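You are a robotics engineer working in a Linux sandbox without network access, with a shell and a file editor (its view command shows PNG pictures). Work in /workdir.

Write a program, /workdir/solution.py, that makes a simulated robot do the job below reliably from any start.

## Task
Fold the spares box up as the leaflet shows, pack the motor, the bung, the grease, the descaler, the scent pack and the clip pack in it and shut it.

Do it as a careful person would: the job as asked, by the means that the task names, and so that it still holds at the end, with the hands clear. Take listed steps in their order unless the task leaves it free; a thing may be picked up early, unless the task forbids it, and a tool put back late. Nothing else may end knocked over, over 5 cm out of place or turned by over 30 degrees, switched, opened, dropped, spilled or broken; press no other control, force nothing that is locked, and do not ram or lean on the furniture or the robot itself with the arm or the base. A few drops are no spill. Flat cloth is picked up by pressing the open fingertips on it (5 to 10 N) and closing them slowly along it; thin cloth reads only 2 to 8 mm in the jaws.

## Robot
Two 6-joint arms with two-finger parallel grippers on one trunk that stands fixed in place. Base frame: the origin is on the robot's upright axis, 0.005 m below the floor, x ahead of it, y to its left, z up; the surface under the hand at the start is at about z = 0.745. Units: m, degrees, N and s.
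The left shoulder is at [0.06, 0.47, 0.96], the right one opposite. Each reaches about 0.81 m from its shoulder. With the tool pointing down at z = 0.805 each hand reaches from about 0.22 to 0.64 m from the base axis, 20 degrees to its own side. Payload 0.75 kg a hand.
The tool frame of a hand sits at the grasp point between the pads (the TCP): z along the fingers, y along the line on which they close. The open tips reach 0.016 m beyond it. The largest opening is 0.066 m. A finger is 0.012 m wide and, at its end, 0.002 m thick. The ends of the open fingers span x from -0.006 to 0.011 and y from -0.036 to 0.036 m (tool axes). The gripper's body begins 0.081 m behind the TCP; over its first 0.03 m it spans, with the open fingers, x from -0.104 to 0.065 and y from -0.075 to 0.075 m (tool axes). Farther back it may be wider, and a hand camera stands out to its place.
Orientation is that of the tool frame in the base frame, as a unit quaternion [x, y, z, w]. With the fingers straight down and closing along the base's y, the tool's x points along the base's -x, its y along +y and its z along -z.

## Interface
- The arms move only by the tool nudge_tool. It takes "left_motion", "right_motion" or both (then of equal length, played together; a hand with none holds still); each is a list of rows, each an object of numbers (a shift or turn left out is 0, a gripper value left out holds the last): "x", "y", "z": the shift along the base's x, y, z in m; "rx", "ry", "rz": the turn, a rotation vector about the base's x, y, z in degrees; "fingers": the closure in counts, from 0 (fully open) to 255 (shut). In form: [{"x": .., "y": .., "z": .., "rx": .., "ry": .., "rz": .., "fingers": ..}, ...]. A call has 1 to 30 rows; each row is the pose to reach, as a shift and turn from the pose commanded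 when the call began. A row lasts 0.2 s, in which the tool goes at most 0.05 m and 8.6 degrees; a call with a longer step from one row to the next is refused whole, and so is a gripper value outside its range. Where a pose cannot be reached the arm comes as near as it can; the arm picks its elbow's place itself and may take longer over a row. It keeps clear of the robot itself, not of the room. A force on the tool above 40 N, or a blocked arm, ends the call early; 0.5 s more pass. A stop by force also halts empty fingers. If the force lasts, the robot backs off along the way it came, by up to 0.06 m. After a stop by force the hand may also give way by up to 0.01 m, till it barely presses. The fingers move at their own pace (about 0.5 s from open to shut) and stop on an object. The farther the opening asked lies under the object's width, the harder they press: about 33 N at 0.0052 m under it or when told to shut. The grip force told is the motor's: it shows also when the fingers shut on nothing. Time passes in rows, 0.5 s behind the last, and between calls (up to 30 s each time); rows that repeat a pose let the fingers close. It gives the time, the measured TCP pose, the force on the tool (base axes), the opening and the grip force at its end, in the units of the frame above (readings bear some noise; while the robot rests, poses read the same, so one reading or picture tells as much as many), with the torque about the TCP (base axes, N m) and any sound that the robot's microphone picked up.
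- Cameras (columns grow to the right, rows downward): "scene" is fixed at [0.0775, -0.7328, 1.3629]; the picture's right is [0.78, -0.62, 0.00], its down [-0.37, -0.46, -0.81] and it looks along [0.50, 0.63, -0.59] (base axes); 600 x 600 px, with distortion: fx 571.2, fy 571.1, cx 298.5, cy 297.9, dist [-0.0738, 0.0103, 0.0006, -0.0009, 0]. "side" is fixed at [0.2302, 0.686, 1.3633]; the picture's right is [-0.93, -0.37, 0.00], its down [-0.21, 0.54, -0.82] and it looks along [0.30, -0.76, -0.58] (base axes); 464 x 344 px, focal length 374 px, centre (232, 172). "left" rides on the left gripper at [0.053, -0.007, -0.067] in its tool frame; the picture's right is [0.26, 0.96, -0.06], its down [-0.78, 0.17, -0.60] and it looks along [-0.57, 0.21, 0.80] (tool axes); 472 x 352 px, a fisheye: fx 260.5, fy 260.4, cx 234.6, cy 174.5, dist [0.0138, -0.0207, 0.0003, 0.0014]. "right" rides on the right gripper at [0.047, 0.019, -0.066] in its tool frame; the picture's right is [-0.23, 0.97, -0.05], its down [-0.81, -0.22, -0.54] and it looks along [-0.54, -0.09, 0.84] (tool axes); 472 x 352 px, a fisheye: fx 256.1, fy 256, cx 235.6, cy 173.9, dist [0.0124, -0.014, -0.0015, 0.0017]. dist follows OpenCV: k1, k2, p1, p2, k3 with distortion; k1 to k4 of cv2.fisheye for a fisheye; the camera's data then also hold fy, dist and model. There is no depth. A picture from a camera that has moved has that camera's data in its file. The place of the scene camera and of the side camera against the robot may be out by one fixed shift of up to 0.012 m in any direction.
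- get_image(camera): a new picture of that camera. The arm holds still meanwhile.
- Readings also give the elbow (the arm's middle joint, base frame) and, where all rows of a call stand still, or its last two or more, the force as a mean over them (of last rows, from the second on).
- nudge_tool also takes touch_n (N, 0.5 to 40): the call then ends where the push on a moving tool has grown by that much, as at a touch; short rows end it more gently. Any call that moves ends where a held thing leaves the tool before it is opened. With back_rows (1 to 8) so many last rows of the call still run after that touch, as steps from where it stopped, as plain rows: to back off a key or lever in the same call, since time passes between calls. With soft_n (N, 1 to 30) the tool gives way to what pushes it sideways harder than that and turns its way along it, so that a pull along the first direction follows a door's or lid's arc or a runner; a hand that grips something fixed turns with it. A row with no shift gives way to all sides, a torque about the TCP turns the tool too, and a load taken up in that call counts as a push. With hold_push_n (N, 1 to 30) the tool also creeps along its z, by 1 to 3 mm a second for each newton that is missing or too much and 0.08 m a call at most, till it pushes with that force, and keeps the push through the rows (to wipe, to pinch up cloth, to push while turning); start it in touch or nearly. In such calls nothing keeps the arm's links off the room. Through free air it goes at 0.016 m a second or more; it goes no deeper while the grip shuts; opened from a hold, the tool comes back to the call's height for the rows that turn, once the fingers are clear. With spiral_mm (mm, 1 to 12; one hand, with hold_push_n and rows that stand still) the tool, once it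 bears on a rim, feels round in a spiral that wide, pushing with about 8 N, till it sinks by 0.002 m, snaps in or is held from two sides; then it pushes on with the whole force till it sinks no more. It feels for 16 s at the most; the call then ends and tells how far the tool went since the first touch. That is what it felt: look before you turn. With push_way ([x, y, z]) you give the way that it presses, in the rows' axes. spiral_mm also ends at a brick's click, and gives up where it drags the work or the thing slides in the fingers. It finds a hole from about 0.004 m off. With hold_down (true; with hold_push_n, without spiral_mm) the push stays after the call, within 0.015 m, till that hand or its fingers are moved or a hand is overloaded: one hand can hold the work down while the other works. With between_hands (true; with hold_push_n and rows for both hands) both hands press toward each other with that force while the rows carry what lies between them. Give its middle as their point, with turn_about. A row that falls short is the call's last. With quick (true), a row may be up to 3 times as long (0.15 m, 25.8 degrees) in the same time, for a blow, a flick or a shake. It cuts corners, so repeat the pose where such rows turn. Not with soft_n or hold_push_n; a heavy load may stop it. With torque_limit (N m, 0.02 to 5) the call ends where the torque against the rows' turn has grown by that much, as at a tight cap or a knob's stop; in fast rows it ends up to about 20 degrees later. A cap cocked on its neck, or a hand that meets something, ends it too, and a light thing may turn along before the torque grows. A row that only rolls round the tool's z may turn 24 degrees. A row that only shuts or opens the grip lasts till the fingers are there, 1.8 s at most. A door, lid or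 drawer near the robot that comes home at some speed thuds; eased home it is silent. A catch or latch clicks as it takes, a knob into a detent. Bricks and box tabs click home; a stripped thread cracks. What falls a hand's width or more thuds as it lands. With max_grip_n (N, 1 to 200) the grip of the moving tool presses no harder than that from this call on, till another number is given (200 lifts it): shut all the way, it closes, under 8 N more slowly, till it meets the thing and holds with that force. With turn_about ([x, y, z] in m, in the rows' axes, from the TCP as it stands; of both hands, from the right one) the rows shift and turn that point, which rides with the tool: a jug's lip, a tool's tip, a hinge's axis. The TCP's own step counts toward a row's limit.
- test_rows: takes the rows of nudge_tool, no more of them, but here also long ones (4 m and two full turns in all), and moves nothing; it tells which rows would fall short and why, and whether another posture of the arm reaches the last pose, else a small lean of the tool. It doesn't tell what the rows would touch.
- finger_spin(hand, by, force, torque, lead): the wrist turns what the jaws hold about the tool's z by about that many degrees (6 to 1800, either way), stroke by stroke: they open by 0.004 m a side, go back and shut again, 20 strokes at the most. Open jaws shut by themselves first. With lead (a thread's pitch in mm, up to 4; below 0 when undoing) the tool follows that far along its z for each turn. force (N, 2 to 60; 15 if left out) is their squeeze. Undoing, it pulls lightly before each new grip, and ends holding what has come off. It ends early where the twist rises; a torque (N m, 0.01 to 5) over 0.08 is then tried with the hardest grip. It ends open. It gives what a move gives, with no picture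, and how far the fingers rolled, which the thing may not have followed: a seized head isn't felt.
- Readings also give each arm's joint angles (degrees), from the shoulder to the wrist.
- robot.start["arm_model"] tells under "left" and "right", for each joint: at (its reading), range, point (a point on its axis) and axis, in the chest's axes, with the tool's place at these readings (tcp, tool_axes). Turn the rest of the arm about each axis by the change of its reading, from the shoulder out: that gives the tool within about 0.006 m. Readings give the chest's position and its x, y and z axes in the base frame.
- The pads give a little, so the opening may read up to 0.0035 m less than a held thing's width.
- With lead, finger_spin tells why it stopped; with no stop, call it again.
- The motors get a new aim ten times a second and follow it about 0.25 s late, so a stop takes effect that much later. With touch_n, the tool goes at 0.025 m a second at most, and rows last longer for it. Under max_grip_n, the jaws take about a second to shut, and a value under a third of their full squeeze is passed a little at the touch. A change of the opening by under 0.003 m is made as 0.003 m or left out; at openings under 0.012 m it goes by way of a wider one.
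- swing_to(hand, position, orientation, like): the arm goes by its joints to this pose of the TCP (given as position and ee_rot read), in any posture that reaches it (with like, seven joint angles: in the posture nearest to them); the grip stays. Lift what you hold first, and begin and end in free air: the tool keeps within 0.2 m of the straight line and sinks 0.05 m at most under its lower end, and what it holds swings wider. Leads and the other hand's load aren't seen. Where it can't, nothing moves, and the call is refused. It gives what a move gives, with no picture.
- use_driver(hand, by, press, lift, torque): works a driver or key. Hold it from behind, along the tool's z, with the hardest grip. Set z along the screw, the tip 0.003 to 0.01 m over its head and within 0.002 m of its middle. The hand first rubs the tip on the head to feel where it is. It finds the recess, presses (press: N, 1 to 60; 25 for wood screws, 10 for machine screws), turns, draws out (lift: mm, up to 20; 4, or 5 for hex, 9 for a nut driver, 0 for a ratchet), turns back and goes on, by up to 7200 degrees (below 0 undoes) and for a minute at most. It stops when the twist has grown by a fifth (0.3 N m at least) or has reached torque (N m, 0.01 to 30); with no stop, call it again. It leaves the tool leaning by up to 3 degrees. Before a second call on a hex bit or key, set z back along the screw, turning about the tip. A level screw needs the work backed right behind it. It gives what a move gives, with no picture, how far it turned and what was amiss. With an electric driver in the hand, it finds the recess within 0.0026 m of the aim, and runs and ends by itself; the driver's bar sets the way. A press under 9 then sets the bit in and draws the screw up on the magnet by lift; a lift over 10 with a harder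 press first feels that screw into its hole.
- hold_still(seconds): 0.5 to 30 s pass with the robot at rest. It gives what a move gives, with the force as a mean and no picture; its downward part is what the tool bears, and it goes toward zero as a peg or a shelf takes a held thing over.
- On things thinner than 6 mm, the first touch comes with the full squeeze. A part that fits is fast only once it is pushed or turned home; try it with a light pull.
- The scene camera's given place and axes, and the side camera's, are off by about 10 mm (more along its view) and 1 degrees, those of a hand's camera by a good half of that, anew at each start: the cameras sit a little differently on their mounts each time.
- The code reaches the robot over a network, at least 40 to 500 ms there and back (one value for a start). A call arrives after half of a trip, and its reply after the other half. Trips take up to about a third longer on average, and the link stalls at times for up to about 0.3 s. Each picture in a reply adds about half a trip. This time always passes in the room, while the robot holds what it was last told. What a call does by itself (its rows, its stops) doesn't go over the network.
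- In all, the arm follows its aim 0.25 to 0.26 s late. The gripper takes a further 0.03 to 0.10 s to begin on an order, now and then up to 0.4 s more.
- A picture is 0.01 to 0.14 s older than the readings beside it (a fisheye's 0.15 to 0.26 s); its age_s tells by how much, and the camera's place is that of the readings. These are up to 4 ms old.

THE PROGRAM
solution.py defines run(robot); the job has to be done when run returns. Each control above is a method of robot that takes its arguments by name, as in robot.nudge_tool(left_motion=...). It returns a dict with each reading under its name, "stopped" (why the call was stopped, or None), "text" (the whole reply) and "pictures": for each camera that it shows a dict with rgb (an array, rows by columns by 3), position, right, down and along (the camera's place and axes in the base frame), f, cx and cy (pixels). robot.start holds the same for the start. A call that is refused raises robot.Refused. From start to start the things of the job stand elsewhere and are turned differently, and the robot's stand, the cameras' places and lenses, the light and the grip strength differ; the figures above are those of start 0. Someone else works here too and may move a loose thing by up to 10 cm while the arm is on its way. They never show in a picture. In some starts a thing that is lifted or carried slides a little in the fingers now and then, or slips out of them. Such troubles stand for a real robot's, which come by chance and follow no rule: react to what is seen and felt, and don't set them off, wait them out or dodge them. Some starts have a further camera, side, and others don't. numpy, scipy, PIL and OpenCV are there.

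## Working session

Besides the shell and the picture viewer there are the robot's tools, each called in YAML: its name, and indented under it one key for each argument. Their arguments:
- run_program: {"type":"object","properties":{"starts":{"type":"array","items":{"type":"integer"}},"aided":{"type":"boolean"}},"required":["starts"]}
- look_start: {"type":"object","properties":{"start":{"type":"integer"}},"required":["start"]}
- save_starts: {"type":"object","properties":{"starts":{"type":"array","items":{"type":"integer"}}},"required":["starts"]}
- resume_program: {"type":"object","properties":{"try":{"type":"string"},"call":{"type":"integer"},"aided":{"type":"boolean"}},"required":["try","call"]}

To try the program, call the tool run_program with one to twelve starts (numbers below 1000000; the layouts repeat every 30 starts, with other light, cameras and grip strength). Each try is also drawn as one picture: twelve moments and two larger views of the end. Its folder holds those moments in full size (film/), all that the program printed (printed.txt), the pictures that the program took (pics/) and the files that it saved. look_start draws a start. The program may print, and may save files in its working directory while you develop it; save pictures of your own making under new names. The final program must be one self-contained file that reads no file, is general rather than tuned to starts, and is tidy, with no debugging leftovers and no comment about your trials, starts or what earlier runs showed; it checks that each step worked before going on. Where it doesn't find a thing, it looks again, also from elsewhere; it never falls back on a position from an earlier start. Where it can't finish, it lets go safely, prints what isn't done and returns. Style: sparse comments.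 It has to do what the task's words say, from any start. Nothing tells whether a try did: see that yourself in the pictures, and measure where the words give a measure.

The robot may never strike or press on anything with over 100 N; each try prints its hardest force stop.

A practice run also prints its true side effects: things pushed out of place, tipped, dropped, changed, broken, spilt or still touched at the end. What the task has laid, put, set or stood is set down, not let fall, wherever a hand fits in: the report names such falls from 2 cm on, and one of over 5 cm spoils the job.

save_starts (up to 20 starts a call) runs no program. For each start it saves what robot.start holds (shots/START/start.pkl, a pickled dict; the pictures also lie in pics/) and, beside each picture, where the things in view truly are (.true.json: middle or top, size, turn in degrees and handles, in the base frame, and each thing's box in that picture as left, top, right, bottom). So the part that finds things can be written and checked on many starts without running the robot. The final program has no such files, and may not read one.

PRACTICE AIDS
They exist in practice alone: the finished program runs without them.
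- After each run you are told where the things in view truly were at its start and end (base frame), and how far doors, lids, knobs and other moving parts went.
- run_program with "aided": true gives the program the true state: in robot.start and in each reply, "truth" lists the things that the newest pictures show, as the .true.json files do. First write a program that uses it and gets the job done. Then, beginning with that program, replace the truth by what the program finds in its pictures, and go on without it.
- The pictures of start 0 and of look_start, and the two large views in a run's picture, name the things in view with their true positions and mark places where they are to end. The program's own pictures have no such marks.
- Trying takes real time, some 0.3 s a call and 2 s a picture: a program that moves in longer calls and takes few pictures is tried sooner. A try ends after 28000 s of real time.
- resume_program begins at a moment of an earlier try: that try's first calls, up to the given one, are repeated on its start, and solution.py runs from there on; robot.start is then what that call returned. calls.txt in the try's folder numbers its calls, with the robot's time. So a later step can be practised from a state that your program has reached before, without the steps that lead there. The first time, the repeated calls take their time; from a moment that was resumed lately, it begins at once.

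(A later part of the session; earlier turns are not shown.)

```bash
cd /workdir && wc -l src/*.py && cat src/z_job.py && grep -n "def sample" -A 16 src/a_geom.py
```

```text
   180 src/a_geom.py
    75 src/b_kin.py
    90 src/c_box.py
   261 src/d_arms.py
   125 src/e_blank.py
   243 src/f_plan.py
   212 src/g_survey.py
   151 src/h_things.py
   211 src/i_track.py
   320 src/j_strokes.py
   150 src/k_pack.py
   122 src/l_shift.py
   285 src/m_walls.py
   123 src/n_lid.py
   131 src/z_job.py
  2679 total
MOST_TRIES = 14


class Job(Closer):
    """Takes, again and again, the first step that the cameras show to be undone."""

    def __init__(self, robot):
        super().__init__(robot)
        self.place = self.carried = None
        self.bends, self.tries = {}, Counter()

    def short(self, name, wanted):
        """Whether a fold stays under the wanted angle; one that has often been worked on is let off a little."""
        worked = self.tries["crimp", name] + self.tries["crease_ear", name]
        return self.scene.angles[name] < wanted - 2 * np.clip(worked - 1, 0, 4)

    def overbend(self, name, first, wanted):
        """How far to bend a crease: further each time that it has sprung back short of the wanted angle."""
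        more = np.clip((wanted - self.scene.angles[name]) / 0.55, 3, 10)
        return np.clip(self.bends.get(name, 0) + more, first, 172)

    def wall_steps(self):
        angles, sides = self.scene.angles, (-self.near, self.near)
        if max(angles["side", s] for s in sides) < 12:
            for thing in self.scene.things:
                if self.off_work(thing.pose[:3, 3]) < WORK_ROOM:
                    yield "making room", self.set_aside, thing
            if misplacement(self.scene.box, self.first_place) > (2 if self.aft.holds else 1):
                yield "placing the blank", self.push_blank
        for s in sides:
            if angles["side", s] < 14 or angles["side", s] < 42 and angles["front ear", s] > 30:
                yield "lifting the sides", self.lift_side, s
        for s in sides[::-1]:
            if angles["side", s] < 42:
                yield "drawing the sides up", self.draw_side, ("side", s)
            if self.short(("side", s), 82 if s == self.near else 79) and ("front ear", s) not in self.bends:
                yield "creasing the sides", self.crimp, ("side", s), 156
        for ear in FRONT_EARS[::-self.near] + BACK_EARS[::-self.near]:
            if angles[ear] < 42:
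                yield "turning the ears in", self.turn_ear, ear
            if self.short(ear, 75):
                yield "creasing the ears", self.crease_ear, ear, self.overbend(ear, 154 if ear in FRONT_EARS else 164, 88)
        if angles["front"] < 30:
            yield "raising the front wall", self.raise_front
        elif angles["front"] < 80 or angles["rim"] + angles["inner"] < 165:
            yield "rolling the front wall over", self.roll_front
        yield "locking the front wall", self.lock_front, 26

    def steps(self):
        scene, angles = self.scene, self.scene.angles
        if self.place is None:
            yield "finding the box", self.start
        if angles["back"] + angles["lid"] > 172:
            return
        if angles["side", self.near] > 70 and angles["lid"] < 20 and misplacement(scene.box, self.place) > (2.5 if self.aft.holds else 1.6):
            yield "drawing the box into place", self.drag_box
        if self.clicks < 2:
            yield from self.wall_steps()
        if angles["lid"] < 20:
            for ear in BACK_EARS[::-self.near]:
                if self.short(ear, 83) and self.bends.get(ear, 0) < 172:
                    yield "creasing the ears", self.crease_ear, ear, self.overbend(ear, 164, 88)
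        if angles["back"] < 20 and min(angles[wing] for wing in WINGS) < 42:
            yield "raising the back wall", self.raise_back
        for thing in sorted(scene.things, key=lambda t: list(KINDS).index(t.name)):
            if not thing.packed:
                yield "packing the " + thing.name, self.pack, thing
        if len(scene.things) < len(KINDS):
            yield "finding the things", self.search
        for wing in WINGS[::-self.near]:
            if angles[wing] < 42:
                yield "turning the wings up", self.turn_panel, wing, 125
        if angles["flap"] < 55:
            yield "turning the flap up", self.turn_panel, "flap", 135
        for wing in WINGS[::-self.near]:
            if self.short(wing, 88) and angles["lid"] < 20:
                yield "creasing the wings", self.crimp, wing, self.overbend(wing, 165, 93)
        if angles["back"] + 0.75 * angles["lid"] < 4:
            yield "lifting the lid", self.lift_lid
        yield "shutting the lid", self.shut_lid

    def start(self):
        self.survey([Picture(data) for data in self.robot.start["pictures"].values()])
        self.choose_place()

    def free_hands(self):
        if self.carried:
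            self.end_carry()
        for arm in sorted(self.arms.values(), key=lambda arm: bool(arm.holds)):
            self.back_off(arm)

    def recover(self):
        """Take the hands off the work and see how the box is now."""
        self.free_hands()
        if self.place is not None:
            begun = min(self.scene.angles[ear] for ear in FRONT_EARS + BACK_EARS) > 60
            self.park(self.aft)
            self.inspect(self.fore, *(LID + BACK_EARS if self.clicks >= 2 else SIDES + BACK_EARS + (FRONT if begun else FRONT_EARS)),
                         span=WIDE_SEARCH)

    def attempt(self, action, *arguments):
        try:
            action(*arguments)
        except Trouble as trouble:
            print("While %s: %s" % (self.doing, trouble))
            return False
        return True

    def work(self):
        while step := next(self.steps(), None):
            self.doing, action, *arguments = step
            task = action.__name__, *arguments[:1]
            self.tries[task] += 1
            if self.tries[task] > MOST_TRIES:
                return False
            if not self.attempt(action, *arguments) and not any(self.attempt(self.recover) for _ in range(3)):
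                return False
        return True

    def stand_back(self):
        self.attempt(self.free_hands)
        for arm in self.arms.values():
            self.attempt(self.park, arm)


def run(robot):
    job = Job(robot)
    try:
        print("The box is folded, packed and shut." if job.work() else "Not done: %s, and what comes after it." % job.doing)
    finally:
        job.stand_back()
136:def sample(image, uv):
137-    uv = np.asarray(uv, np.float32)
138-    grid = uv if uv.ndim == 3 else uv.reshape(-1, 1, 2)
139-    out = cv2.remap(image, grid[..., 0], grid[..., 1], cv2.INTER_LINEAR, borderMode=cv2.BORDER_CONSTANT)
140-    return out.reshape(uv.shape[:-1] + image.shape[2:])
141-
142-
143-def blur(image, sigma):
144-    return cv2.GaussianBlur(np.asarray(image, np.float32), (0, 0), sigma)
145-
146-
147-def grown(mask, steps):
148-    """The mask enlarged by so many pixels, or shrunk for a negative number."""
149-    kernel = cv2.getStructuringElement(cv2.MORPH_ELLIPSE, (2 * abs(steps) + 1,) * 2)
150-    return (cv2.dilate if steps > 0 else cv2.erode)(mask.astype(np.uint8), kernel) > 0
151-
152-
```

```bash
cd /workdir && cat src/m_walls.py
```

```text
FRONT = ["front", "rim", "inner"]
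LID = ["back", "lid", "flap", ("wing", 1), ("wing", -1)]
SIDES = [("side", 1), ("side", -1)]
FRONT_EARS = [("front ear", 1), ("front ear", -1)]
BACK_EARS = [("back ear", 1), ("back ear", -1)]
# front wall, rim, inner wall (degrees), tilt of the hand, opening (mm)
ROLL_KEYS = [(90, 0, 0, 28, 60), (90, 20, 10, 25, 60), (90, 48, 12, 22, 60), (90, 72, 18, 18, 56),
             (90, 72, 40, 8, 47), (90, 75, 60, 0, 38), (90, 85, 65, 0, 29)]
# rim, inner wall (degrees), lean of the hand, squeeze (mm)
SQUEEZE_KEYS = [(92, 56, 14, 1), (92, 68, 14, 2), (84, 82, 9, 3), (75, 97, 4, 4), (72, 108, 0, 5), (80, 100, 5, 4)]


def with_ears(s):
    return [("side", s), ("front ear", s), ("back ear", s)]


def on_inner_wall(front, rim, inner):
    """The spot of the inner wall that the finger pushes, in the frame of the front wall's crease."""
    return (rot(EZ, front) @ [51, 0, 0] + rot(EZ, front + rim) @ [6.6, 0, 0]
            + rot(EZ, front + rim + inner) @ [36, -HALF_CARD - 2 * (rim + inner < 100), 0]) * MM


class Builder(Shifter):
    """Folds the walls up and locks the front one."""

    def lift_side(self, s):
        arm, ear, spots = self.fore, ("front ear", s), [(0, 20), (0, 0), (0, 45), (0, 68)]
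        if self.scene.angles[ear] < 8:
            self.pry(self.braced(arm, lambda avoid: self.plan_pry(arm, ear, [-s * 115], 33, avoid), spots, 24), 4)
        elif self.scene.angles[ear] < 26:
            self.wedge(self.braced(arm, lambda avoid: self.plan_wedge(arm, ear, 55, avoid), spots, 24))
        else:
            stroke = self.braced(arm, lambda avoid: self.plan_smoothing(arm, ear, avoid), spots, 24)
            self.begin(stroke)
            self.follow(arm, stroke.poses[1:], step=0.005)
            self.scene.angles[ear] = 18
        self.inspect(arm, ("side", s), ear)

    def plan_smoothing(self, arm, ear, avoid):
        """The shut fingertips stroke down an ear that stands too steeply to lift its side wall."""
        tips = np.array([(-20, 70, 0), (-20, 28, 0), (18, 20, 0)] + [(36, 2, 0)] * 6 + [(36, 50, 0)]) * MM
        states = [{}] * 3 + [{ear: 0}] * 7
        return self.plan_jaws(arm, self.scene.crease(ear) @ frame(rot(EZ, 80), tips), [-ear[1] * 115], [0] * len(tips), states,
                              ["table", *PANELS], avoid, name=ear)

    def plan_draw(self, arm, side, angle, avoid):
        """An upright finger draws a side wall up by its edge."""
        rest, H, radius = self.scene.angles[side], self.scene.crease(side), 38 * MM
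        angles = np.r_[rest, rest, np.linspace(rest, angle, 7)]
        tips = [rot(EZ, bend) @ [51.4 * MM if bend < 90 else radius, -2 * MM, 0] - EY * 13.4 * MM * (bend < 90) for bend in angles]
        tips = np.maximum(tips, [-1, 5 * MM, 0]) - EX * MAX_OPENING / 2
        tips[:2] += np.array([(9, 25, 0), (9, 0, 0)]) * MM
        stroke = self.plan_jaws(arm, H @ frame(rot(EZ, 90), tips), [side[1] * 40, side[1] * 55], [MAX_OPENING] * len(angles),
                                [{side: a} for a in angles], ["table", "bottom", *with_ears(side[1])], avoid, name=side,
                                angles=angles, radius=radius,
                                normals=(H[:3, :3] @ turned(2, np.radians(np.maximum(angles, 65))))[..., 1])
        if stroke:
            stroke.tip[1] = np.sign(stroke.poses[0, :3, 1] @ H[:3, 0]) * MAX_OPENING / 2
        return stroke

    def draw_side(self, side):
        arm = self.fore
        stroke = self.braced(arm, lambda avoid: self.plan_draw(arm, side, 115, avoid), [(0, 25), (0, 45), (0, 68)], 22)
        self.begin(stroke, exact=True)
        self.sweep(stroke)
        self.inspect(arm, side)

    def plan_crimp(self, arm, name, angle):
        """One fingertip pins the card to the table, and the other finger draws a side wall or a wing over toward it."""
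        parent, rest, length = PANELS[name][0], self.scene.angles[name], extent(name, [name])[1][0]
        foot = max(7 * MM - length, length * np.cos(np.radians(rest)) + 8 * MM - MAX_OPENING)
        angle = min(angle, 131 - np.degrees(np.arcsin(0.8 * foot / length)))
        keys = [(1, rest, 90, 0.06), (1, rest, 90, 0), (0.5, rest, 90, 0), (0, rest, 90, 0),
                (0, max(rest, 80), 94, 0), (0, 95, 105, 0), (0, 110, 117, 0), (0, 122, 125, 0), (0, angle, 125, 0)]
        frames, openings, states = [], [], []
        for raised, bend, hand, height in keys:
            across, pin = -rot(EZ, hand)[:, 1], np.array([foot, height + 2.5 * MM, 0])
            way = -rot(EZ, max(hand, bend))[:, 1]
            span = (rot(EZ, bend) @ [length, -HALF_CARD * MM, 0] - pin) @ way / (across @ way)
            openings.append(MAX_OPENING if hand == 90 else min(span, MAX_OPENING))
            states.append({name: bend, **{n: raised * self.scene.angles[n] for n in ("back", "lid") if parent == "lid"}})
            frames.append(self.scene.crease(name, states[-1]) @ frame(rot(EZ, hand), pin + across * openings[-1] / 2))
        spots = -name[1] * np.array([225, 205] if parent == "lid" else [50, 35, 20, 0, -25])
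        return self.plan_jaws(arm, np.array(frames), spots, openings, states, ("table", parent, name), None)

    def crimp(self, name, angle):
        stroke = self.single_handed(lambda arm: self.plan_crimp(arm, name, angle))
        arm, poses, openings = stroke.arm, stroke.poses, stroke.openings
        self.follow(arm, poses[1:4], np.outer([0, -0.5, -2], EZ), rest=0)
        self.lean(arm, -17 * EZ, 0.5)
        self.follow(arm, poses[4:8], -17 * EZ, step=0.004, turn=3, opening=openings[4:8], rest=0)
        press = -EZ * np.clip(44 - np.linalg.norm(arm.force), 6, 17)
        self.follow(arm, poses[8:], press, step=0.002, opening=openings[8:], rest=15)
        self.bends[name] = stroke.states[-1][name]
        self.scene.angles.update({**stroke.states[-1], name: sprung_back(self.bends[name])})
        outward = shift(self.scene.crease(name)[:3, 0] * 7 * MM)
        self.follow(arm, outward @ [*poses[7:2:-1], shift(0.06 * EZ) @ poses[3]], np.outer([0.75, 0.7, 0.6, 0.35, 0, 0], press),
                    opening=[*openings[7:2:-1], MAX_OPENING])
        self.inspect(arm, *(with_ears(name[1]) if name in SIDES else stroke.states[-1]))

    def drag_box(self):
        """Take the box by its near side wall and draw it to the working place."""
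        side, motion = ("side", self.near), self.place @ inv(self.scene.box)
        spots = [(40, 0, -self.near * y) for y in (30, 0, -30)]
        stroke = self.single_handed(lambda arm: self.plan_pinch(arm, side, with_ears(self.near), spots, 0.04, motion=motion))
        self.pinch(stroke)
        self.follow(stroke.arm, [motion @ stroke.poses[1]], step=0.006, turn=2, rest=3)
        self.scene.box = stroke.arm.tool() @ inv(stroke.poses[1]) @ self.scene.box
        self.scene.box = flat(*self.scene.box[:2, 3], self.place[2, 3], heading(self.scene.box))
        self.let_go(stroke.arm)
        self.inspect(stroke.arm)

    def plan_ear(self, arm, ear, angle, avoid):
        """One finger turns an ear in, while the other backs the side wall from outside."""
        H, start = self.scene.crease(ear), self.scene.angles[ear]
        angles, up = np.r_[start, start, np.linspace(start, angle, 7)], np.sign(H[2, 2]) * EZ
        turns, states = turned(2, np.radians(angles)), [{ear: a} for a in angles]
        best = None
        for lean, finger in ((a, f) for a in np.radians(range(20, 46, 5)) for f in (-1, 1)):
            way = -np.sin(lean) * EX - np.cos(lean) * up
            R = aim(way, finger * np.cross(EY, way))
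            corners, edges = finger_edges(finger, 0)
            corners, edges = (corners - TIP) @ R.T, edges @ R.T
            outline = np.vstack([corners, corners + edges * 25 * MM / (edges @ up)[:, None]])
            back = (turns[:, :, 1] @ outline.T).max(1) + HALF_CARD * MM
            back[:2] += 9 * MM
            places = turns[:, :, 0] * 42 * MM - turns[:, :, 1] * back[:, None] + up * 116 * MM
            places[0] += up * 0.04
            openings = places[:, 1] + np.interp(angles, [115, 135], [9, HALF_CARD]) * MM
            poses = H @ placed(R, TIP, places - np.outer(openings / 2, EY))
            i, score = self.choose(arm, poses[None], -3 * (np.array([lean]) - 0.6) ** 2, openings, states, with_ears(ear[1]), 0,
                                   avoid, best.score if best else -np.inf)
            if i is not None:
                best = Stroke(arm, poses, openings[0], score, name=ear, states=states, angles=angles, openings=openings,
                              normals=turns[:, :, 1] @ H[:3, :3].T)
        return best

    def braced_for_ear(self, ear, planner):
        arm, end = (self.fore, 1) if ear in FRONT_EARS else (self.aft, -1)
        return self.braced(arm, lambda avoid: planner(arm, avoid), [(0, end * y) for y in (30, 50, 10, 68)], 16)

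    def turn_ear(self, ear):
        """A fingertip pushes an ear in, low down so as not to tip the side wall."""
        spots = [(48, np.sign(extent(ear, [ear])[1][2]) * x) for x in (108, 118)]
        stroke = self.braced_for_ear(ear, lambda arm, avoid: self.plan_sweep(arm, ear, [ear], spots, 106, avoid))
        self.begin(stroke)
        self.sweep(stroke)
        self.inspect(stroke.arm, ear, ("side", ear[1]))

    def crease_ear(self, ear, angle):
        stroke = self.braced_for_ear(ear, lambda arm, avoid: self.plan_ear(arm, ear, angle, avoid))
        arm, poses, openings = stroke.arm, stroke.poses, stroke.openings
        self.begin(stroke, exact=True)
        self.follow(arm, poses[1:], stroke.normals[1:] * 0.5, step=0.005, opening=openings[1:], rest=8)
        self.bends[ear], self.scene.angles[ear] = angle, sprung_back(angle)
        last = max(2, int(np.searchsorted(stroke.angles, sprung_back(angle))) - 1)
        back = [*range(len(poses) - 2, last - 1, -1)]
        self.follow(arm, [*poses[back], shift(EZ * 0.04) @ poses[last]], step=0.007, opening=openings[back + [last]])
        self.inspect(arm, ear, ("side", ear[1]))

    def tip_and_sweep(self, holder, pivot, tilt, name, panels, spots, angle):
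        """The holding hand tips the box about a crease, so that the other can get under a flat wall and lift it."""
        arm, T, H = self.other(holder), holder.tool(), self.scene.crease(pivot)
        lying = self.scene.angles[name] < tilt
        self.scene.angles[name] = max(self.scene.angles[name], 1.2 * tilt)
        stroke = needed(self.plan_sweep(arm, name, panels, spots, angle, self.beside(arm)))
        if lying:
            self.follow(holder, [hinge(H[:3, 3], H[:3, 2], -tilt) @ T], step=0.005, turn=2)
        self.begin(stroke)
        self.follow(arm, stroke.poses[1:3])
        self.follow(holder, [T], -4 * EZ, step=0.005, turn=2)
        self.sweep(stroke, 3)
        self.inspect(arm, name)

    def hold_side(self, side, angle):
        """The hand at the lid's end holds the box by a side wall, at that angle."""
        arm = self.aft
        if arm.holds != side:
            self.withdraw(self.fore)
            self.let_go(arm)
            spots = [(40, 0, -side[1] * y) for y in (0, 20, 35)]
            self.grasp = needed(self.plan_pinch(arm, side, with_ears(side[1]), spots, 0.04, needed(self.plan_roll(46)).balls))
            self.approach(self.grasp)
            self.pinch(self.grasp)
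        H = self.scene.crease(side)
        self.follow(arm, [hinge(H[:3, 3], H[:3, 2], angle - 90) @ self.grasp.poses[2]], -4 * EZ, step=0.003)
        self.scene.angles[side] = min(angle, 89)

    def raise_front(self):
        self.hold_side(("side", self.near), 88)
        panels, radius = (FRONT, 90) if self.scene.angles["rim"] + self.scene.angles["inner"] < 20 else (FRONT[:2], 42)
        self.tip_and_sweep(self.aft, ("side", -self.near), 7.5, "front", panels, [(radius, -self.near * x) for x in (50, 15, -20)], 91)

    def astride(self, tip, tilt, opening, way):
        """The hand over the front wall with its inner fingertip at a point in the frame of that wall's crease."""
        along, across = rot(EZ, -90 - tilt)[:, 0], rot(EZ, 180 - tilt)[:, 0]
        place = tip - across * opening / 2 - along * 16 * MM + EZ * self.near * 10 * MM
        return self.scene.crease("front") @ frame(aim(along, way * EZ), place)

    def plan_roll(self, start, avoid=None):
        """The inner finger draws the wall up, or the outer one if the wall is already hooked over."""
        rolled = [self.scene.angles[name] for name in FRONT[1:]]
        hooked = sum(rolled) > 70
        tilt = np.interp(sum(rolled), [0, 69, 70, 110, 150], [28, 21, 32, 16, 5])
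        share = np.interp(sum(rolled), [0, 70], [0.23, 0.75])
        keys = [(front, *rolled, tilt + share * (90 - front), 66 if hooked else np.interp(front, [18, 31], [28, 60]))
                for front in (start - 12, start, (start + 90) / 2, 90)]
        keys += [key for key in ROLL_KEYS[1:-3] if key[1] + key[2] > sum(rolled) and not hooked] + ROLL_KEYS[-3:]
        openings, tips = np.array([key[4] for key in keys]) * MM, [on_inner_wall(*key[:3]) for key in keys]
        if hooked:
            tips[:4] = [rot(EZ, key[0]) @ [42, -HALF_CARD, 0] * MM - rot(EZ, -key[3])[:, 0] * MAX_OPENING for key in keys[:4]]
        paths = np.array([[self.astride(tip, key[3], key[4] * MM, way) for tip, key in zip(tips, keys)] for way in (-1, 1)])
        states = [dict(zip(FRONT, (max(key[0], start), *key[1:3]))) for key in keys]
        forces = [rot(EZ, front + min(rim + inner, 85) * (opening < 66))[:, 1] * (front > start) * (3.4 if rim > 10 else 1.8)
                  for front, rim, inner, _, opening in keys]
        i, score = self.choose(self.fore, paths, np.zeros(2), openings, states, FRONT + FRONT_EARS, 0, avoid)
        return i is not None and Stroke(self.fore, paths[i], openings[0], score, openings=openings, way=2 * i - 1,
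                                        forces=forces @ self.scene.crease("front")[:3, :3].T)

    def roll_front(self):
        """Roll the front wall over the ears and squeeze it, so that its tabs come to their slots."""
        arm = self.fore
        self.let_go(self.aft)
        self.scene.angles.update({side: min(self.scene.angles[side], 84) for side in SIDES})
        self.inspect(arm, *SIDES, "front")
        side = min(SIDES, key=self.scene.angles.get)
        self.hold_side(side, 91)
        stroke = needed(self.plan_roll(min(self.scene.angles["front"], 60), self.beside(arm)))
        self.begin(stroke)
        self.follow(arm, stroke.poses[1:-2], stroke.forces[1:-2], step=0.005, opening=stroke.openings[1:-2])
        self.hold_side(side, 88)
        self.follow(arm, stroke.poses[-2:], stroke.forces[-2:], step=0.004, opening=stroke.openings[-2:])
        poses, openings = [], []
        for rim, inner, lean, squeeze in SQUEEZE_KEYS:
            tip = on_inner_wall(90, rim, inner)
            span = (tip - np.array([HALF_CARD, 51, 0]) * MM) @ rot(EZ, 180 + lean)[:, 0]
            poses.append(self.astride(tip, -lean, span, stroke.way))
            openings.append(span - squeeze * MM)
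        for press in (3, 6):
            for pose, opening in zip(poses, openings):
                self.follow(arm, [pose], -press * EZ, step=0.002, turn=2, opening=opening, rest=3)
            if arm.opening < 0.013:
                break
        self.follow(arm, poses[4:5], step=0.002, turn=2, opening=0.03, rest=3)
        self.follow(arm, [shift(EZ * 0.05) @ poses[4]])
        self.scene.angles.update(front=90, rim=80, inner=100)
        self.scene.angles.update(dict.fromkeys(FRONT_EARS + SIDES, 89))
        self.inspect(arm, *FRONT)

    def plan_rim_press(self, arm):
        """The flank of the shut fingers lies across the front wall's rim."""
        box, spots = self.scene.box, np.array([(0, -74, 53.6), (-20 * self.near, -74, 53.6)]) * MM
        R = self.reachable(arm, apply(box, spots[0]))
        R, spots = pairs(R[(abs(R[:, 2, 2] + 0.5) < 0.1) & (abs(R[:, 2, 0]) < 0.1) & (R[:, :, 2] @ box[:3, 1] > 0.6)], spots)
        down = placed(R, (np.array([3, 0, -2]) - 9 * np.sign(R[:, 2, 1:2]) * EY) * MM, apply(box, spots))
        paths = np.stack([shift(EZ * 0.015) @ down, down], 1)
        i, score = self.choose(arm, paths, R[:, :, 2] @ box[:3, 1] - 1, 0, None, PANELS, 0, self.beside(arm))
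        return i is not None and Stroke(arm, paths[i], 0, score)

    def lock_front(self, force):
        arm, way = self.fore, 0.15 * self.scene.box[:3, 1] - EZ
        self.hold_side(self.aft.holds if self.aft.holds in SIDES else ("side", self.near), 88)
        stroke = needed(self.plan_rim_press(arm))
        self.follow(self.aft, [self.aft.tool()], -8 * EZ)
        self.begin(stroke, exact=True)
        self.follow(arm, stroke.poses[1:], step=0.005)
        for peak in np.linspace(21, force, 4):
            self.lean(arm, 10 * way, 0.3)
            self.lean(arm, peak * way, 0.3)
            if self.clicks >= 2:
                break
        self.follow(arm, [arm.tool(), stroke.poses[0]])
        self.inspect(arm, *FRONT)
        if self.clicks >= 2:
            self.scene.angles.update(dict.fromkeys(FRONT, 90))

    def raise_back(self):
        arm = self.fore
        if arm.holds != "front":
            self.let_go(arm)
            self.withdraw(self.aft)
            stroke = needed(self.plan_pinch(arm, "front", FRONT + FRONT_EARS, [(33, 3.3, 0), (48, 3.3, 0)], 0.035))
            self.approach(stroke, exact=True)
            self.pinch(stroke, 6 * MM, 12 * MM)
        self.tip_and_sweep(arm, "front", 6, "back", LID, [(225, 0)], 100)
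```

```bash
cd /workdir && cat src/j_strokes.py
```

```text
CREASE_MOMENT = 0.75


def lowest(R, corners):
    """For each orientation, the corner that lies lowest."""
    heights = R[..., 2, :] @ corners.T
    weights = np.exp((heights.min(-1, keepdims=True) - heights) / (0.5 * MM))
    return weights @ corners / weights.sum(-1, keepdims=True)


def placed(R, tool_points, places):
    return frame(R, places - (R @ tool_points[..., None])[..., 0])


def pairs(R, options):
    """Every orientation with every option."""
    options = np.asarray(options, float)
    return np.repeat(R, len(options), 0), np.tile(options, (len(R),) + (1,) * (options.ndim - 1))


def extent(crease, names):
    """Low and high corner of flat panels in the frame of a crease."""
    points = np.vstack([np.insert(PANELS[name][3], 2, 0, 1) for name in names])
    points = apply(inv(CREASES[crease]), points)
    return points.min(0), points.max(0)


def moment(name):
    low, high = extent(name, [name])
    return CREASE_MOMENT * (high[2] - low[2])


def sprung_back(angle):
    return float(np.clip(0.7 * (angle - 15), 0, 0.55 * angle))


def leaning(most):
    """Tool orientations in a panel's frame with the jaws on its faces, leaning along its crease."""
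    return np.array([aim([-np.cos(a), 0, np.sin(a)], [s * np.sin(a), 0, s * np.cos(a)])
                     for a in np.radians(range(-most, most + 1, 5)) for s in (-1, 1)])


def needed(*strokes):
    """The best of the strokes that could be planned."""
    if not any(strokes):
        raise Trouble("there is no room for the hand")
    return max(filter(None, strokes), key=lambda stroke: stroke.score)


class Stroke:
    """A planned path of one hand."""

    def __init__(self, arm, poses, opening, score, **more):
        self.arm, self.poses, self.opening, self.score = arm, poses, opening, score
        self.route = arm.solve(poses, arm.solve(poses[len(poses) // 2])[0])[0]
        self.balls = arm_balls(arm, self.route, opening)
        self.__dict__.update(more)


class Folder(Tracker):
    """Holding the card down, prying panels off the table and bending them."""

    def begin(self, stroke, exact=False):
        self.travel(stroke.arm, stroke.poses[0], stroke.opening, exact, stroke.route[0])

    def approach(self, stroke, exact=False):
        """Begin a stroke on the loose box, and make sure with the other hand's camera that it is still there."""
        self.begin(stroke, exact)
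        self.confirm(self.other(stroke.arm))

    def plan_hold(self, arm, spots, strokes=()):
        """Fingertips on one of the spots of the bottom, clear of the other hand's strokes."""
        spots = np.insert(np.array(spots, float), 2, HALF_CARD, 1) * MM
        R = self.reachable(arm, apply(self.scene.box, spots.mean(0)))
        R, spots = pairs(R[R[:, 2, 2] < -0.6], spots)
        down = placed(R, lowest(R, finger_edges(0, 0)[0]), apply(self.scene.box, spots))
        merit = R[:, 2, 2] - 8 * np.linalg.norm(spots - spots[0], axis=1)
        states = [{}] + [state for stroke in strokes for state in stroke.states[::-2]]
        avoid = (np.vstack([s.balls[0] for s in strokes]), strokes[0].balls[1]) if strokes else None
        i, score = self.choose(arm, np.stack([shift(EZ * 0.015) @ down] + [down] * len(states), 1), merit, 0,
                               [{}] + states, ("table", "bottom"), 0, avoid)
        return i is not None and Stroke(arm, np.array([shift(EZ * 0.015) @ down[i], down[i]]), 0, score)

    def hold(self, stroke, force):
        self.approach(stroke)
        stroke.arm.holds = "bottom"
        self.follow(stroke.arm, stroke.poses[1:], step=0.006, rest=0)
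        self.lean(stroke.arm, -EZ * force, 0.3)

    def plan_pinch(self, arm, name, panels, spots, opening, avoid=None, motion=np.eye(4)):
        """The jaws take a wall by its faces at a spot (radius, depth, place along the crease) and set it upright."""
        grips, at = pairs(leaning(75), np.array(spots) * MM)
        rest = self.scene.angles[name]
        paths = self.scene.crease(name) @ frame(turned(2, np.radians([rest, rest, 90]))) @ frame(grips, at)[:, None]
        paths[:, 0] = shift(0.045 * EZ) @ paths[:, 0]
        merit = (np.minimum(0, 10 * posture_margin(*arm.solve(motion @ paths[:, 1])) - 5)
                 - 0.5 * grips[:, 2, 2] ** 2 - 10 * np.linalg.norm(at - at[0], axis=1))
        i, score = self.choose(arm, paths, merit, [opening, opening, 3 * MM], [{}, {}, {name: 90}], panels, 0, avoid)
        return i is not None and Stroke(arm, paths[i], opening, score, name=name)

    def pinch(self, stroke, thinnest=1 * MM, thickest=5 * MM):
        arm = stroke.arm
        self.follow(arm, stroke.poses[1:2])
        arm.holds = stroke.name
        self.fingers(arm, 0, max_grip_n=200)
        if not thinnest < arm.opening < thickest:
            raise Trouble("the jaws missed the card")

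    def let_go(self, arm):
        held, arm.holds = arm.holds, None
        if held:
            self.follow(arm, [arm.tool()], rest=0)
            if held != "bottom":
                self.fingers(arm, arm.opening + 0.02)
            self.follow(arm, [shift(EZ * (0.015 if held == "bottom" else 0.045)) @ arm.tool()], rest=0)

    def back_off(self, arm):
        """Get a hand clear wherever its stroke was broken off."""
        if arm.holds or self.clearance(arm, [arm.q], arm.opening)[0] > 0.015:
            return self.let_go(arm)
        self.follow(arm, [arm.tool()], opening=min(MAX_OPENING, arm.opening + 0.025) * (arm.asked > 0))
        self.draw_back(arm)

    def withdraw(self, arm):
        self.let_go(arm)
        self.park(arm)

    def single_handed(self, planner):
        """Begin the stroke of the arm that is better placed for it, with the other arm out of the way."""
        for arm in self.arms.values():
            self.let_go(arm)
        stroke = needed(*map(planner, self.arms.values()))
        self.park(self.other(stroke.arm))
        self.approach(stroke)
        return stroke

    def braced(self, arm, planner, spots, force):
        """The arm's stroke, with the other hand holding the bottom down at one of the spots."""
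        other, free = self.other(arm), needed(planner(None))
        if other.holds == "bottom":
            stroke = planner(self.beside(arm))
            if stroke and stroke.score > free.score - 0.7 and all(
                    (self.scene.gaps(*self.beside(arm), state, ("table", "bottom")) > COMFORT / 2).all() for state in stroke.states):
                return stroke
        self.withdraw(arm)
        self.let_go(other)
        self.hold(needed(self.plan_hold(other, spots, [free])), force)
        self.inspect(arm, free.name)
        return needed(planner(self.beside(arm)))

    def plan_pry(self, arm, name, spots, angle, avoid):
        """One finger presses on the cut edge of a flat panel and carries it round the crease."""
        H, length = self.scene.crease(name), extent(name, [name])[1][0]
        angles = np.linspace(0, angle, 4)
        ring = turned(2, np.radians(angles)) @ [length, -MM, 0]
        steps = np.vstack([[length + 7 * MM, 12 * MM, 0], [length + 7 * MM, -HALF_CARD * MM, 0], ring])
        states = [{name: a} for a in [0, 0, *angles]]
        options = self.reachable(arm, apply(H, [length, 0, np.mean(spots) * MM]))
        best = None
        for finger in (-1, 1):
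            corners, _ = finger_edges(finger, MAX_OPENING)
            face = options @ unit([0, -finger, -0.087]) @ H[:3, :3]
            R, along = pairs(options[(face[:, 0] < -0.7) & (face[:, 1] > 0.1) & (face[:, 1] < 0.55)], spots)
            face = R @ unit([0, -finger, -0.087]) @ H[:3, :3]
            tips = lowest(R, corners[::2])
            places = apply(H, steps + along[:, None, None] * EZ * MM)
            paths = placed(R[:, None], tips[:, None], places)
            edges = (R @ finger_edges(finger, 0)[1][::2].T).transpose(0, 2, 1) @ H[:3, :3]
            ahead = -((R @ (corners[::2].sum(0) - 2 * tips)[..., None])[..., 0] @ H[:3, 0])
            merit = (-6 * (face[:, 1] - 0.27) ** 2 - 3 * face[:, 2] ** 2 - 0.005 * abs(along - spots[0])
                     - 8 * np.maximum(0, 0.1 - edges[..., 0].min(1)) - np.maximum(0, ahead / MM))
            i, score = self.choose(arm, paths, merit, MAX_OPENING, states, ("table", *PANELS), finger, avoid,
                                   best.score if best else -np.inf)
            if i is not None:
                best = Stroke(arm, paths[i], MAX_OPENING, score, name=name, states=states, tip=tips[i], angle=angle,
                              length=length)
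        return best

    def pry(self, stroke, thrust):
        arm, H = stroke.arm, self.scene.crease(stroke.name)
        out = H[:3, 0]
        self.begin(stroke, exact=True)
        self.follow(arm, [shift(-EZ * MM) @ stroke.poses[1]], step=0.005, rest=0)
        self.lean(arm, -3 * EZ)
        level = shift(EZ * (apply(arm.tool(), stroke.tip) - apply(stroke.poses[2], stroke.tip)))
        self.follow(arm, [level @ stroke.poses[2]] * 2, [-1.5 * EZ - 1.5 * out, -1.5 * EZ - 0.7 * thrust * out], step=0.003, rest=0)
        for hop in (1, 2, 3, 0):
            self.lean(arm, -2 * EZ - thrust * out)
            start = apply(arm.tool(), stroke.tip)
            short = (start - apply(stroke.poses[2], stroke.tip)) @ out
            if short < 3 * MM or not hop:
                break
            self.follow(arm, shift(hop * MM * EZ) @ [arm.tool(), level @ stroke.poses[2]], step=0.003)
        if short < -0.02:
            raise Trouble("the finger slid over the card")
        turns = H[:3, :3] @ turned(2, np.radians(np.r_[1, 2, 4, 7, np.linspace(10, stroke.angle, 6)]))
        places = start + stroke.length * (turns[:, :, 0] - out)
        forces = turns[:, :, 1] * moment(stroke.name) / stroke.length
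        forces[:4] -= np.outer([3, 2, 1, 0.5], EZ)
        forces -= turns[:, :, 0] * thrust * (1 + 0.7 * turns[:, 2:, 0])
        poses = placed(stroke.poses[2, :3, :3], stroke.tip, places)
        self.follow(arm, poses, forces, step=stroke.length / 14)
        self.follow(arm, [poses[-2], poses[-3], shift(turns[-3, :, 0] * 0.012) @ poses[-3]],
                    [forces[-2] / 2, 0 * EZ, 0 * EZ])
        self.scene.angles[stroke.name] = sprung_back(stroke.angle)

    def plan_wedge(self, arm, ear, angle, avoid=None):
        """One finger slides in under a raised ear as far as the side wall, and lifts that."""
        name = PANELS[ear][0]
        H = self.scene.crease(name)
        end = extent(name, [ear])
        end = np.sign(end[0][2]) * np.sort(np.abs([end[0][2], end[1][2]]))
        inward, floor = -np.sign(end[0]) * EZ, 1 * MM
        angles = np.linspace(0, angle, 4)
        under = np.array([40 * MM, floor, end[0]]) + inward * 6 * MM
        before = np.array([30 * MM, floor, end[1]]) - inward * 10 * MM
        steps = np.vstack([before + EY * 0.012, before, turned(2, np.radians(angles)) @ under])
        states = [{name: a} for a in [0, 0, *angles]]
        options = self.reachable(arm, apply(H, under))
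        best = None
        for finger in (-1, 1):
            face = options @ unit([0, -finger, -0.087]) @ H[:3, :3]
            way = options[:, :, 2] @ H[:3, :3]
            usable = (face[:, 1] > 0.7) & (way @ inward > 0.55)
            R, face, way = options[usable], face[usable], way[usable]
            corners, edges = finger_edges(finger, MAX_OPENING)
            tips = corners.mean(0) + R[:, 2] * (R[:, 2] @ (corners - corners.mean(0)).T).min(1)[:, None]
            paths = placed(R[:, None], tips[:, None], apply(H, steps))
            edges = edges[::2] @ R.transpose(0, 2, 1) @ H[:3, :3] @ rot(EZ, 25)
            steep = (edges[..., 1] / abs(edges[..., 2])).max(1)
            merit = 4 * (face[:, 1] - 1) - 3 * way[:, 0] ** 2 - 2 * np.maximum(0, steep - 0.9)
            i, score = self.choose(arm, paths, merit, MAX_OPENING, states, ("table", *PANELS), finger, avoid,
                                   best.score if best else -np.inf)
            if i is not None:
                best = Stroke(arm, paths[i], MAX_OPENING, score, name=name, states=states, tip=tips[i], angle=angle,
                              normals=(H[:3, :3] @ turned(2, np.radians(angles)))[:, :, 1],
                              flatten=placed(R[i], tips[i], apply(H, [8 * MM, 7.5 * MM, end[1]] + inward * 10 * MM)))
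        return best

    def wedge(self, stroke):
        arm = stroke.arm
        self.begin(stroke, exact=True)
        way, lift = unit((stroke.poses[2] - stroke.poses[1])[:3, 3]), 0
        for k, done in enumerate((0, 0.08, 0.35, 0.6, 0.8, 1, 1, 1, 1)):
            T = between(*stroke.poses[1:3], done)
            self.follow(arm, [shift(lift * EZ) @ T], max(k - 2, 0) * (0.8 * way + 0.3 * EZ), step=0.005)
            miss = apply(T, stroke.tip) - apply(arm.tool(), stroke.tip)
            lift += 0.7 * miss[2]
            if done == 1 and miss @ way < (2 * k - 5) * MM:
                break
        else:
            self.follow(arm, stroke.poses[1::-1])
            raise Trouble("the finger did not get under the side wall")
        self.follow(arm, stroke.poses[3:], stroke.normals[1:] * moment(stroke.name) / 0.036 + 1.5 * way, step=0.004)
        # The ear is pressed flat again, or it would dig in once the side wall is past upright.
        out = shift((stroke.poses[1] - stroke.poses[2])[:3, 3]) @ stroke.poses[-3]
        over = shift(0.038 * EZ) @ stroke.flatten
        self.follow(arm, [stroke.poses[-2], stroke.poses[-3], out, shift(0.03 * EZ) @ out, over, *[stroke.flatten] * 4, over])
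        self.scene.angles[stroke.name] = sprung_back(stroke.angle)

    def plan_sweep(self, arm, name, panels, spots, angle, avoid, lead=12 * MM):
        """A finger pushes on the outer face of panels, at a spot (radius, place along the crease)."""
        H, (low, high) = self.scene.crease(name), extent(name, panels)
        spots = np.array(spots, float) * MM
        start = self.scene.angles[name]
        angles = np.r_[start, start, np.linspace(start, angle, max(3, int((angle - start) / 22) + 2))]
        frames = H @ frame(turned(2, np.radians(angles)))
        states = [{name: a} for a in angles]
        options = self.reachable(arm, apply(frames[len(angles) // 2 + 1], np.insert(spots.mean(0), 1, 0)))
        upright = abs(H[2, 2]) > 0.7
        if upright:
            options = options[abs(options[:, :, 2] @ H[:3, 2]) > 0.8]
        best = None
        for finger in (0, -1, 1):
            opening = MAX_OPENING * abs(finger)
            corners, edges = finger_edges(finger, opening)
            R, at = pairs(options, spots)
            local = frames[:, :3, :3].transpose(0, 2, 1) @ R[:, None]
            ends = (corners - corners.mean(0)) @ local.transpose(0, 1, 3, 2) + np.insert(at, 1, 0, 1)[:, None, None]
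            ways = edges @ local.transpose(0, 1, 3, 2)
            runs = ((np.where(ways > 0, high, low) - ends) / (ways + 1e-9))[..., ::2].min(-1).clip(0, 0.07)
            back = (ends[..., 1] + np.maximum(ways[..., 1], 0) * runs).max(-1)
            slant = (back - ends[..., 1].max(-1)) / np.minimum(high[::2] - at, at - low[::2] + [1, 0]).min(1)[:, None]
            places = np.stack(np.broadcast_arrays(at[:, :1], -back - HALF_CARD * MM, at[:, 1:]), -1)
            places[:, :2, 1] -= lead
            places = np.einsum("kij,nkj->nki", frames[:, :3, :3], places) + H[:3, 3]
            floor = self.scene.table + 2 * MM - (R[:, 2] @ (corners - corners.mean(0)).T).min(1)
            cramped = np.maximum(0, floor - places[:, 1, 2]) / lead
            places[:, :2, 2] += cramped[:, None] * lead
            places[:, 0] += unit(frames[0, :3, 0] * [1, 1, 0]) * 0.018 if frames[0, 2, 1] > 0.6 else -R[:, :, 2] * 0.02
            paths = placed(R[:, None], corners.mean(0), places)
            flaws = 0.6 * (slant[:, 2] ** 2 + slant[:, -1] ** 2) + 3 * upright * (slant[:, 2:5] ** 2).mean(1) + cramped ** 2
            i, score = self.choose(arm, paths, np.where(cramped < 0.9, -flaws - 0.1 * abs(finger), -np.inf), opening, states,
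                                   ("table", *panels), finger, avoid, best.score if best else -np.inf)
            if i is not None:
                best = Stroke(arm, paths[i], opening, score, name=name, states=states, tip=corners.mean(0),
                              angles=angles, radius=at[i, 0], normals=frames[:, :3, 1])
        return best

    def sweep(self, stroke, first=1):
        """Bend the crease, from that pose of the stroke on, and ease off."""
        arm, angles = stroke.arm, stroke.angles
        forces = stroke.normals * moment(stroke.name) / stroke.radius * np.clip((angles - angles[0]) / 25, 0, 1)[:, None]
        self.follow(arm, stroke.poses[first:], forces[first:], step=max(0.007, stroke.radius / 15))
        self.reach(arm, stroke.poses[-1], stroke.normals[-1], np.linalg.norm(forces[-1]) + 3, stroke.radius / 20, stroke.tip, 2)
        self.bends[stroke.name] = angles[-1]
        rest = self.scene.angles[stroke.name] = sprung_back(angles[-1])
        last = max(2, int(np.searchsorted(angles, rest)) - 1)
        away = shift(-stroke.normals[last] * 0.004 - stroke.poses[last, :3, 2] * 0.02) @ stroke.poses[last]
        self.follow(arm, [*stroke.poses[-2:last - 1:-1], away], step=max(0.01, stroke.radius / 12))

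    def plan_jaws(self, arm, frames, spots, openings, states, touched, avoid, **more):
        """Fingertips either side of each frame's origin, the hand out along its x, at one of the spots along its z."""
        grips, along = pairs(leaning(50), spots)
        tips = lowest(grips[:, [1, 2, 0]], finger_edges(0, 0)[0])
        paths = frames @ placed(grips, tips, along[:, None] * EZ * MM)[:, None]
        merit = -grips[:, 2, 2] ** 2 - 0.005 * abs(along - spots[0])
        i, score = self.choose(arm, paths, merit, openings, states, touched, 0, avoid)
        return i is not None and Stroke(arm, paths[i], openings[0], score, states=states, openings=np.array(openings),
                                        tip=tips[i], **more)
```

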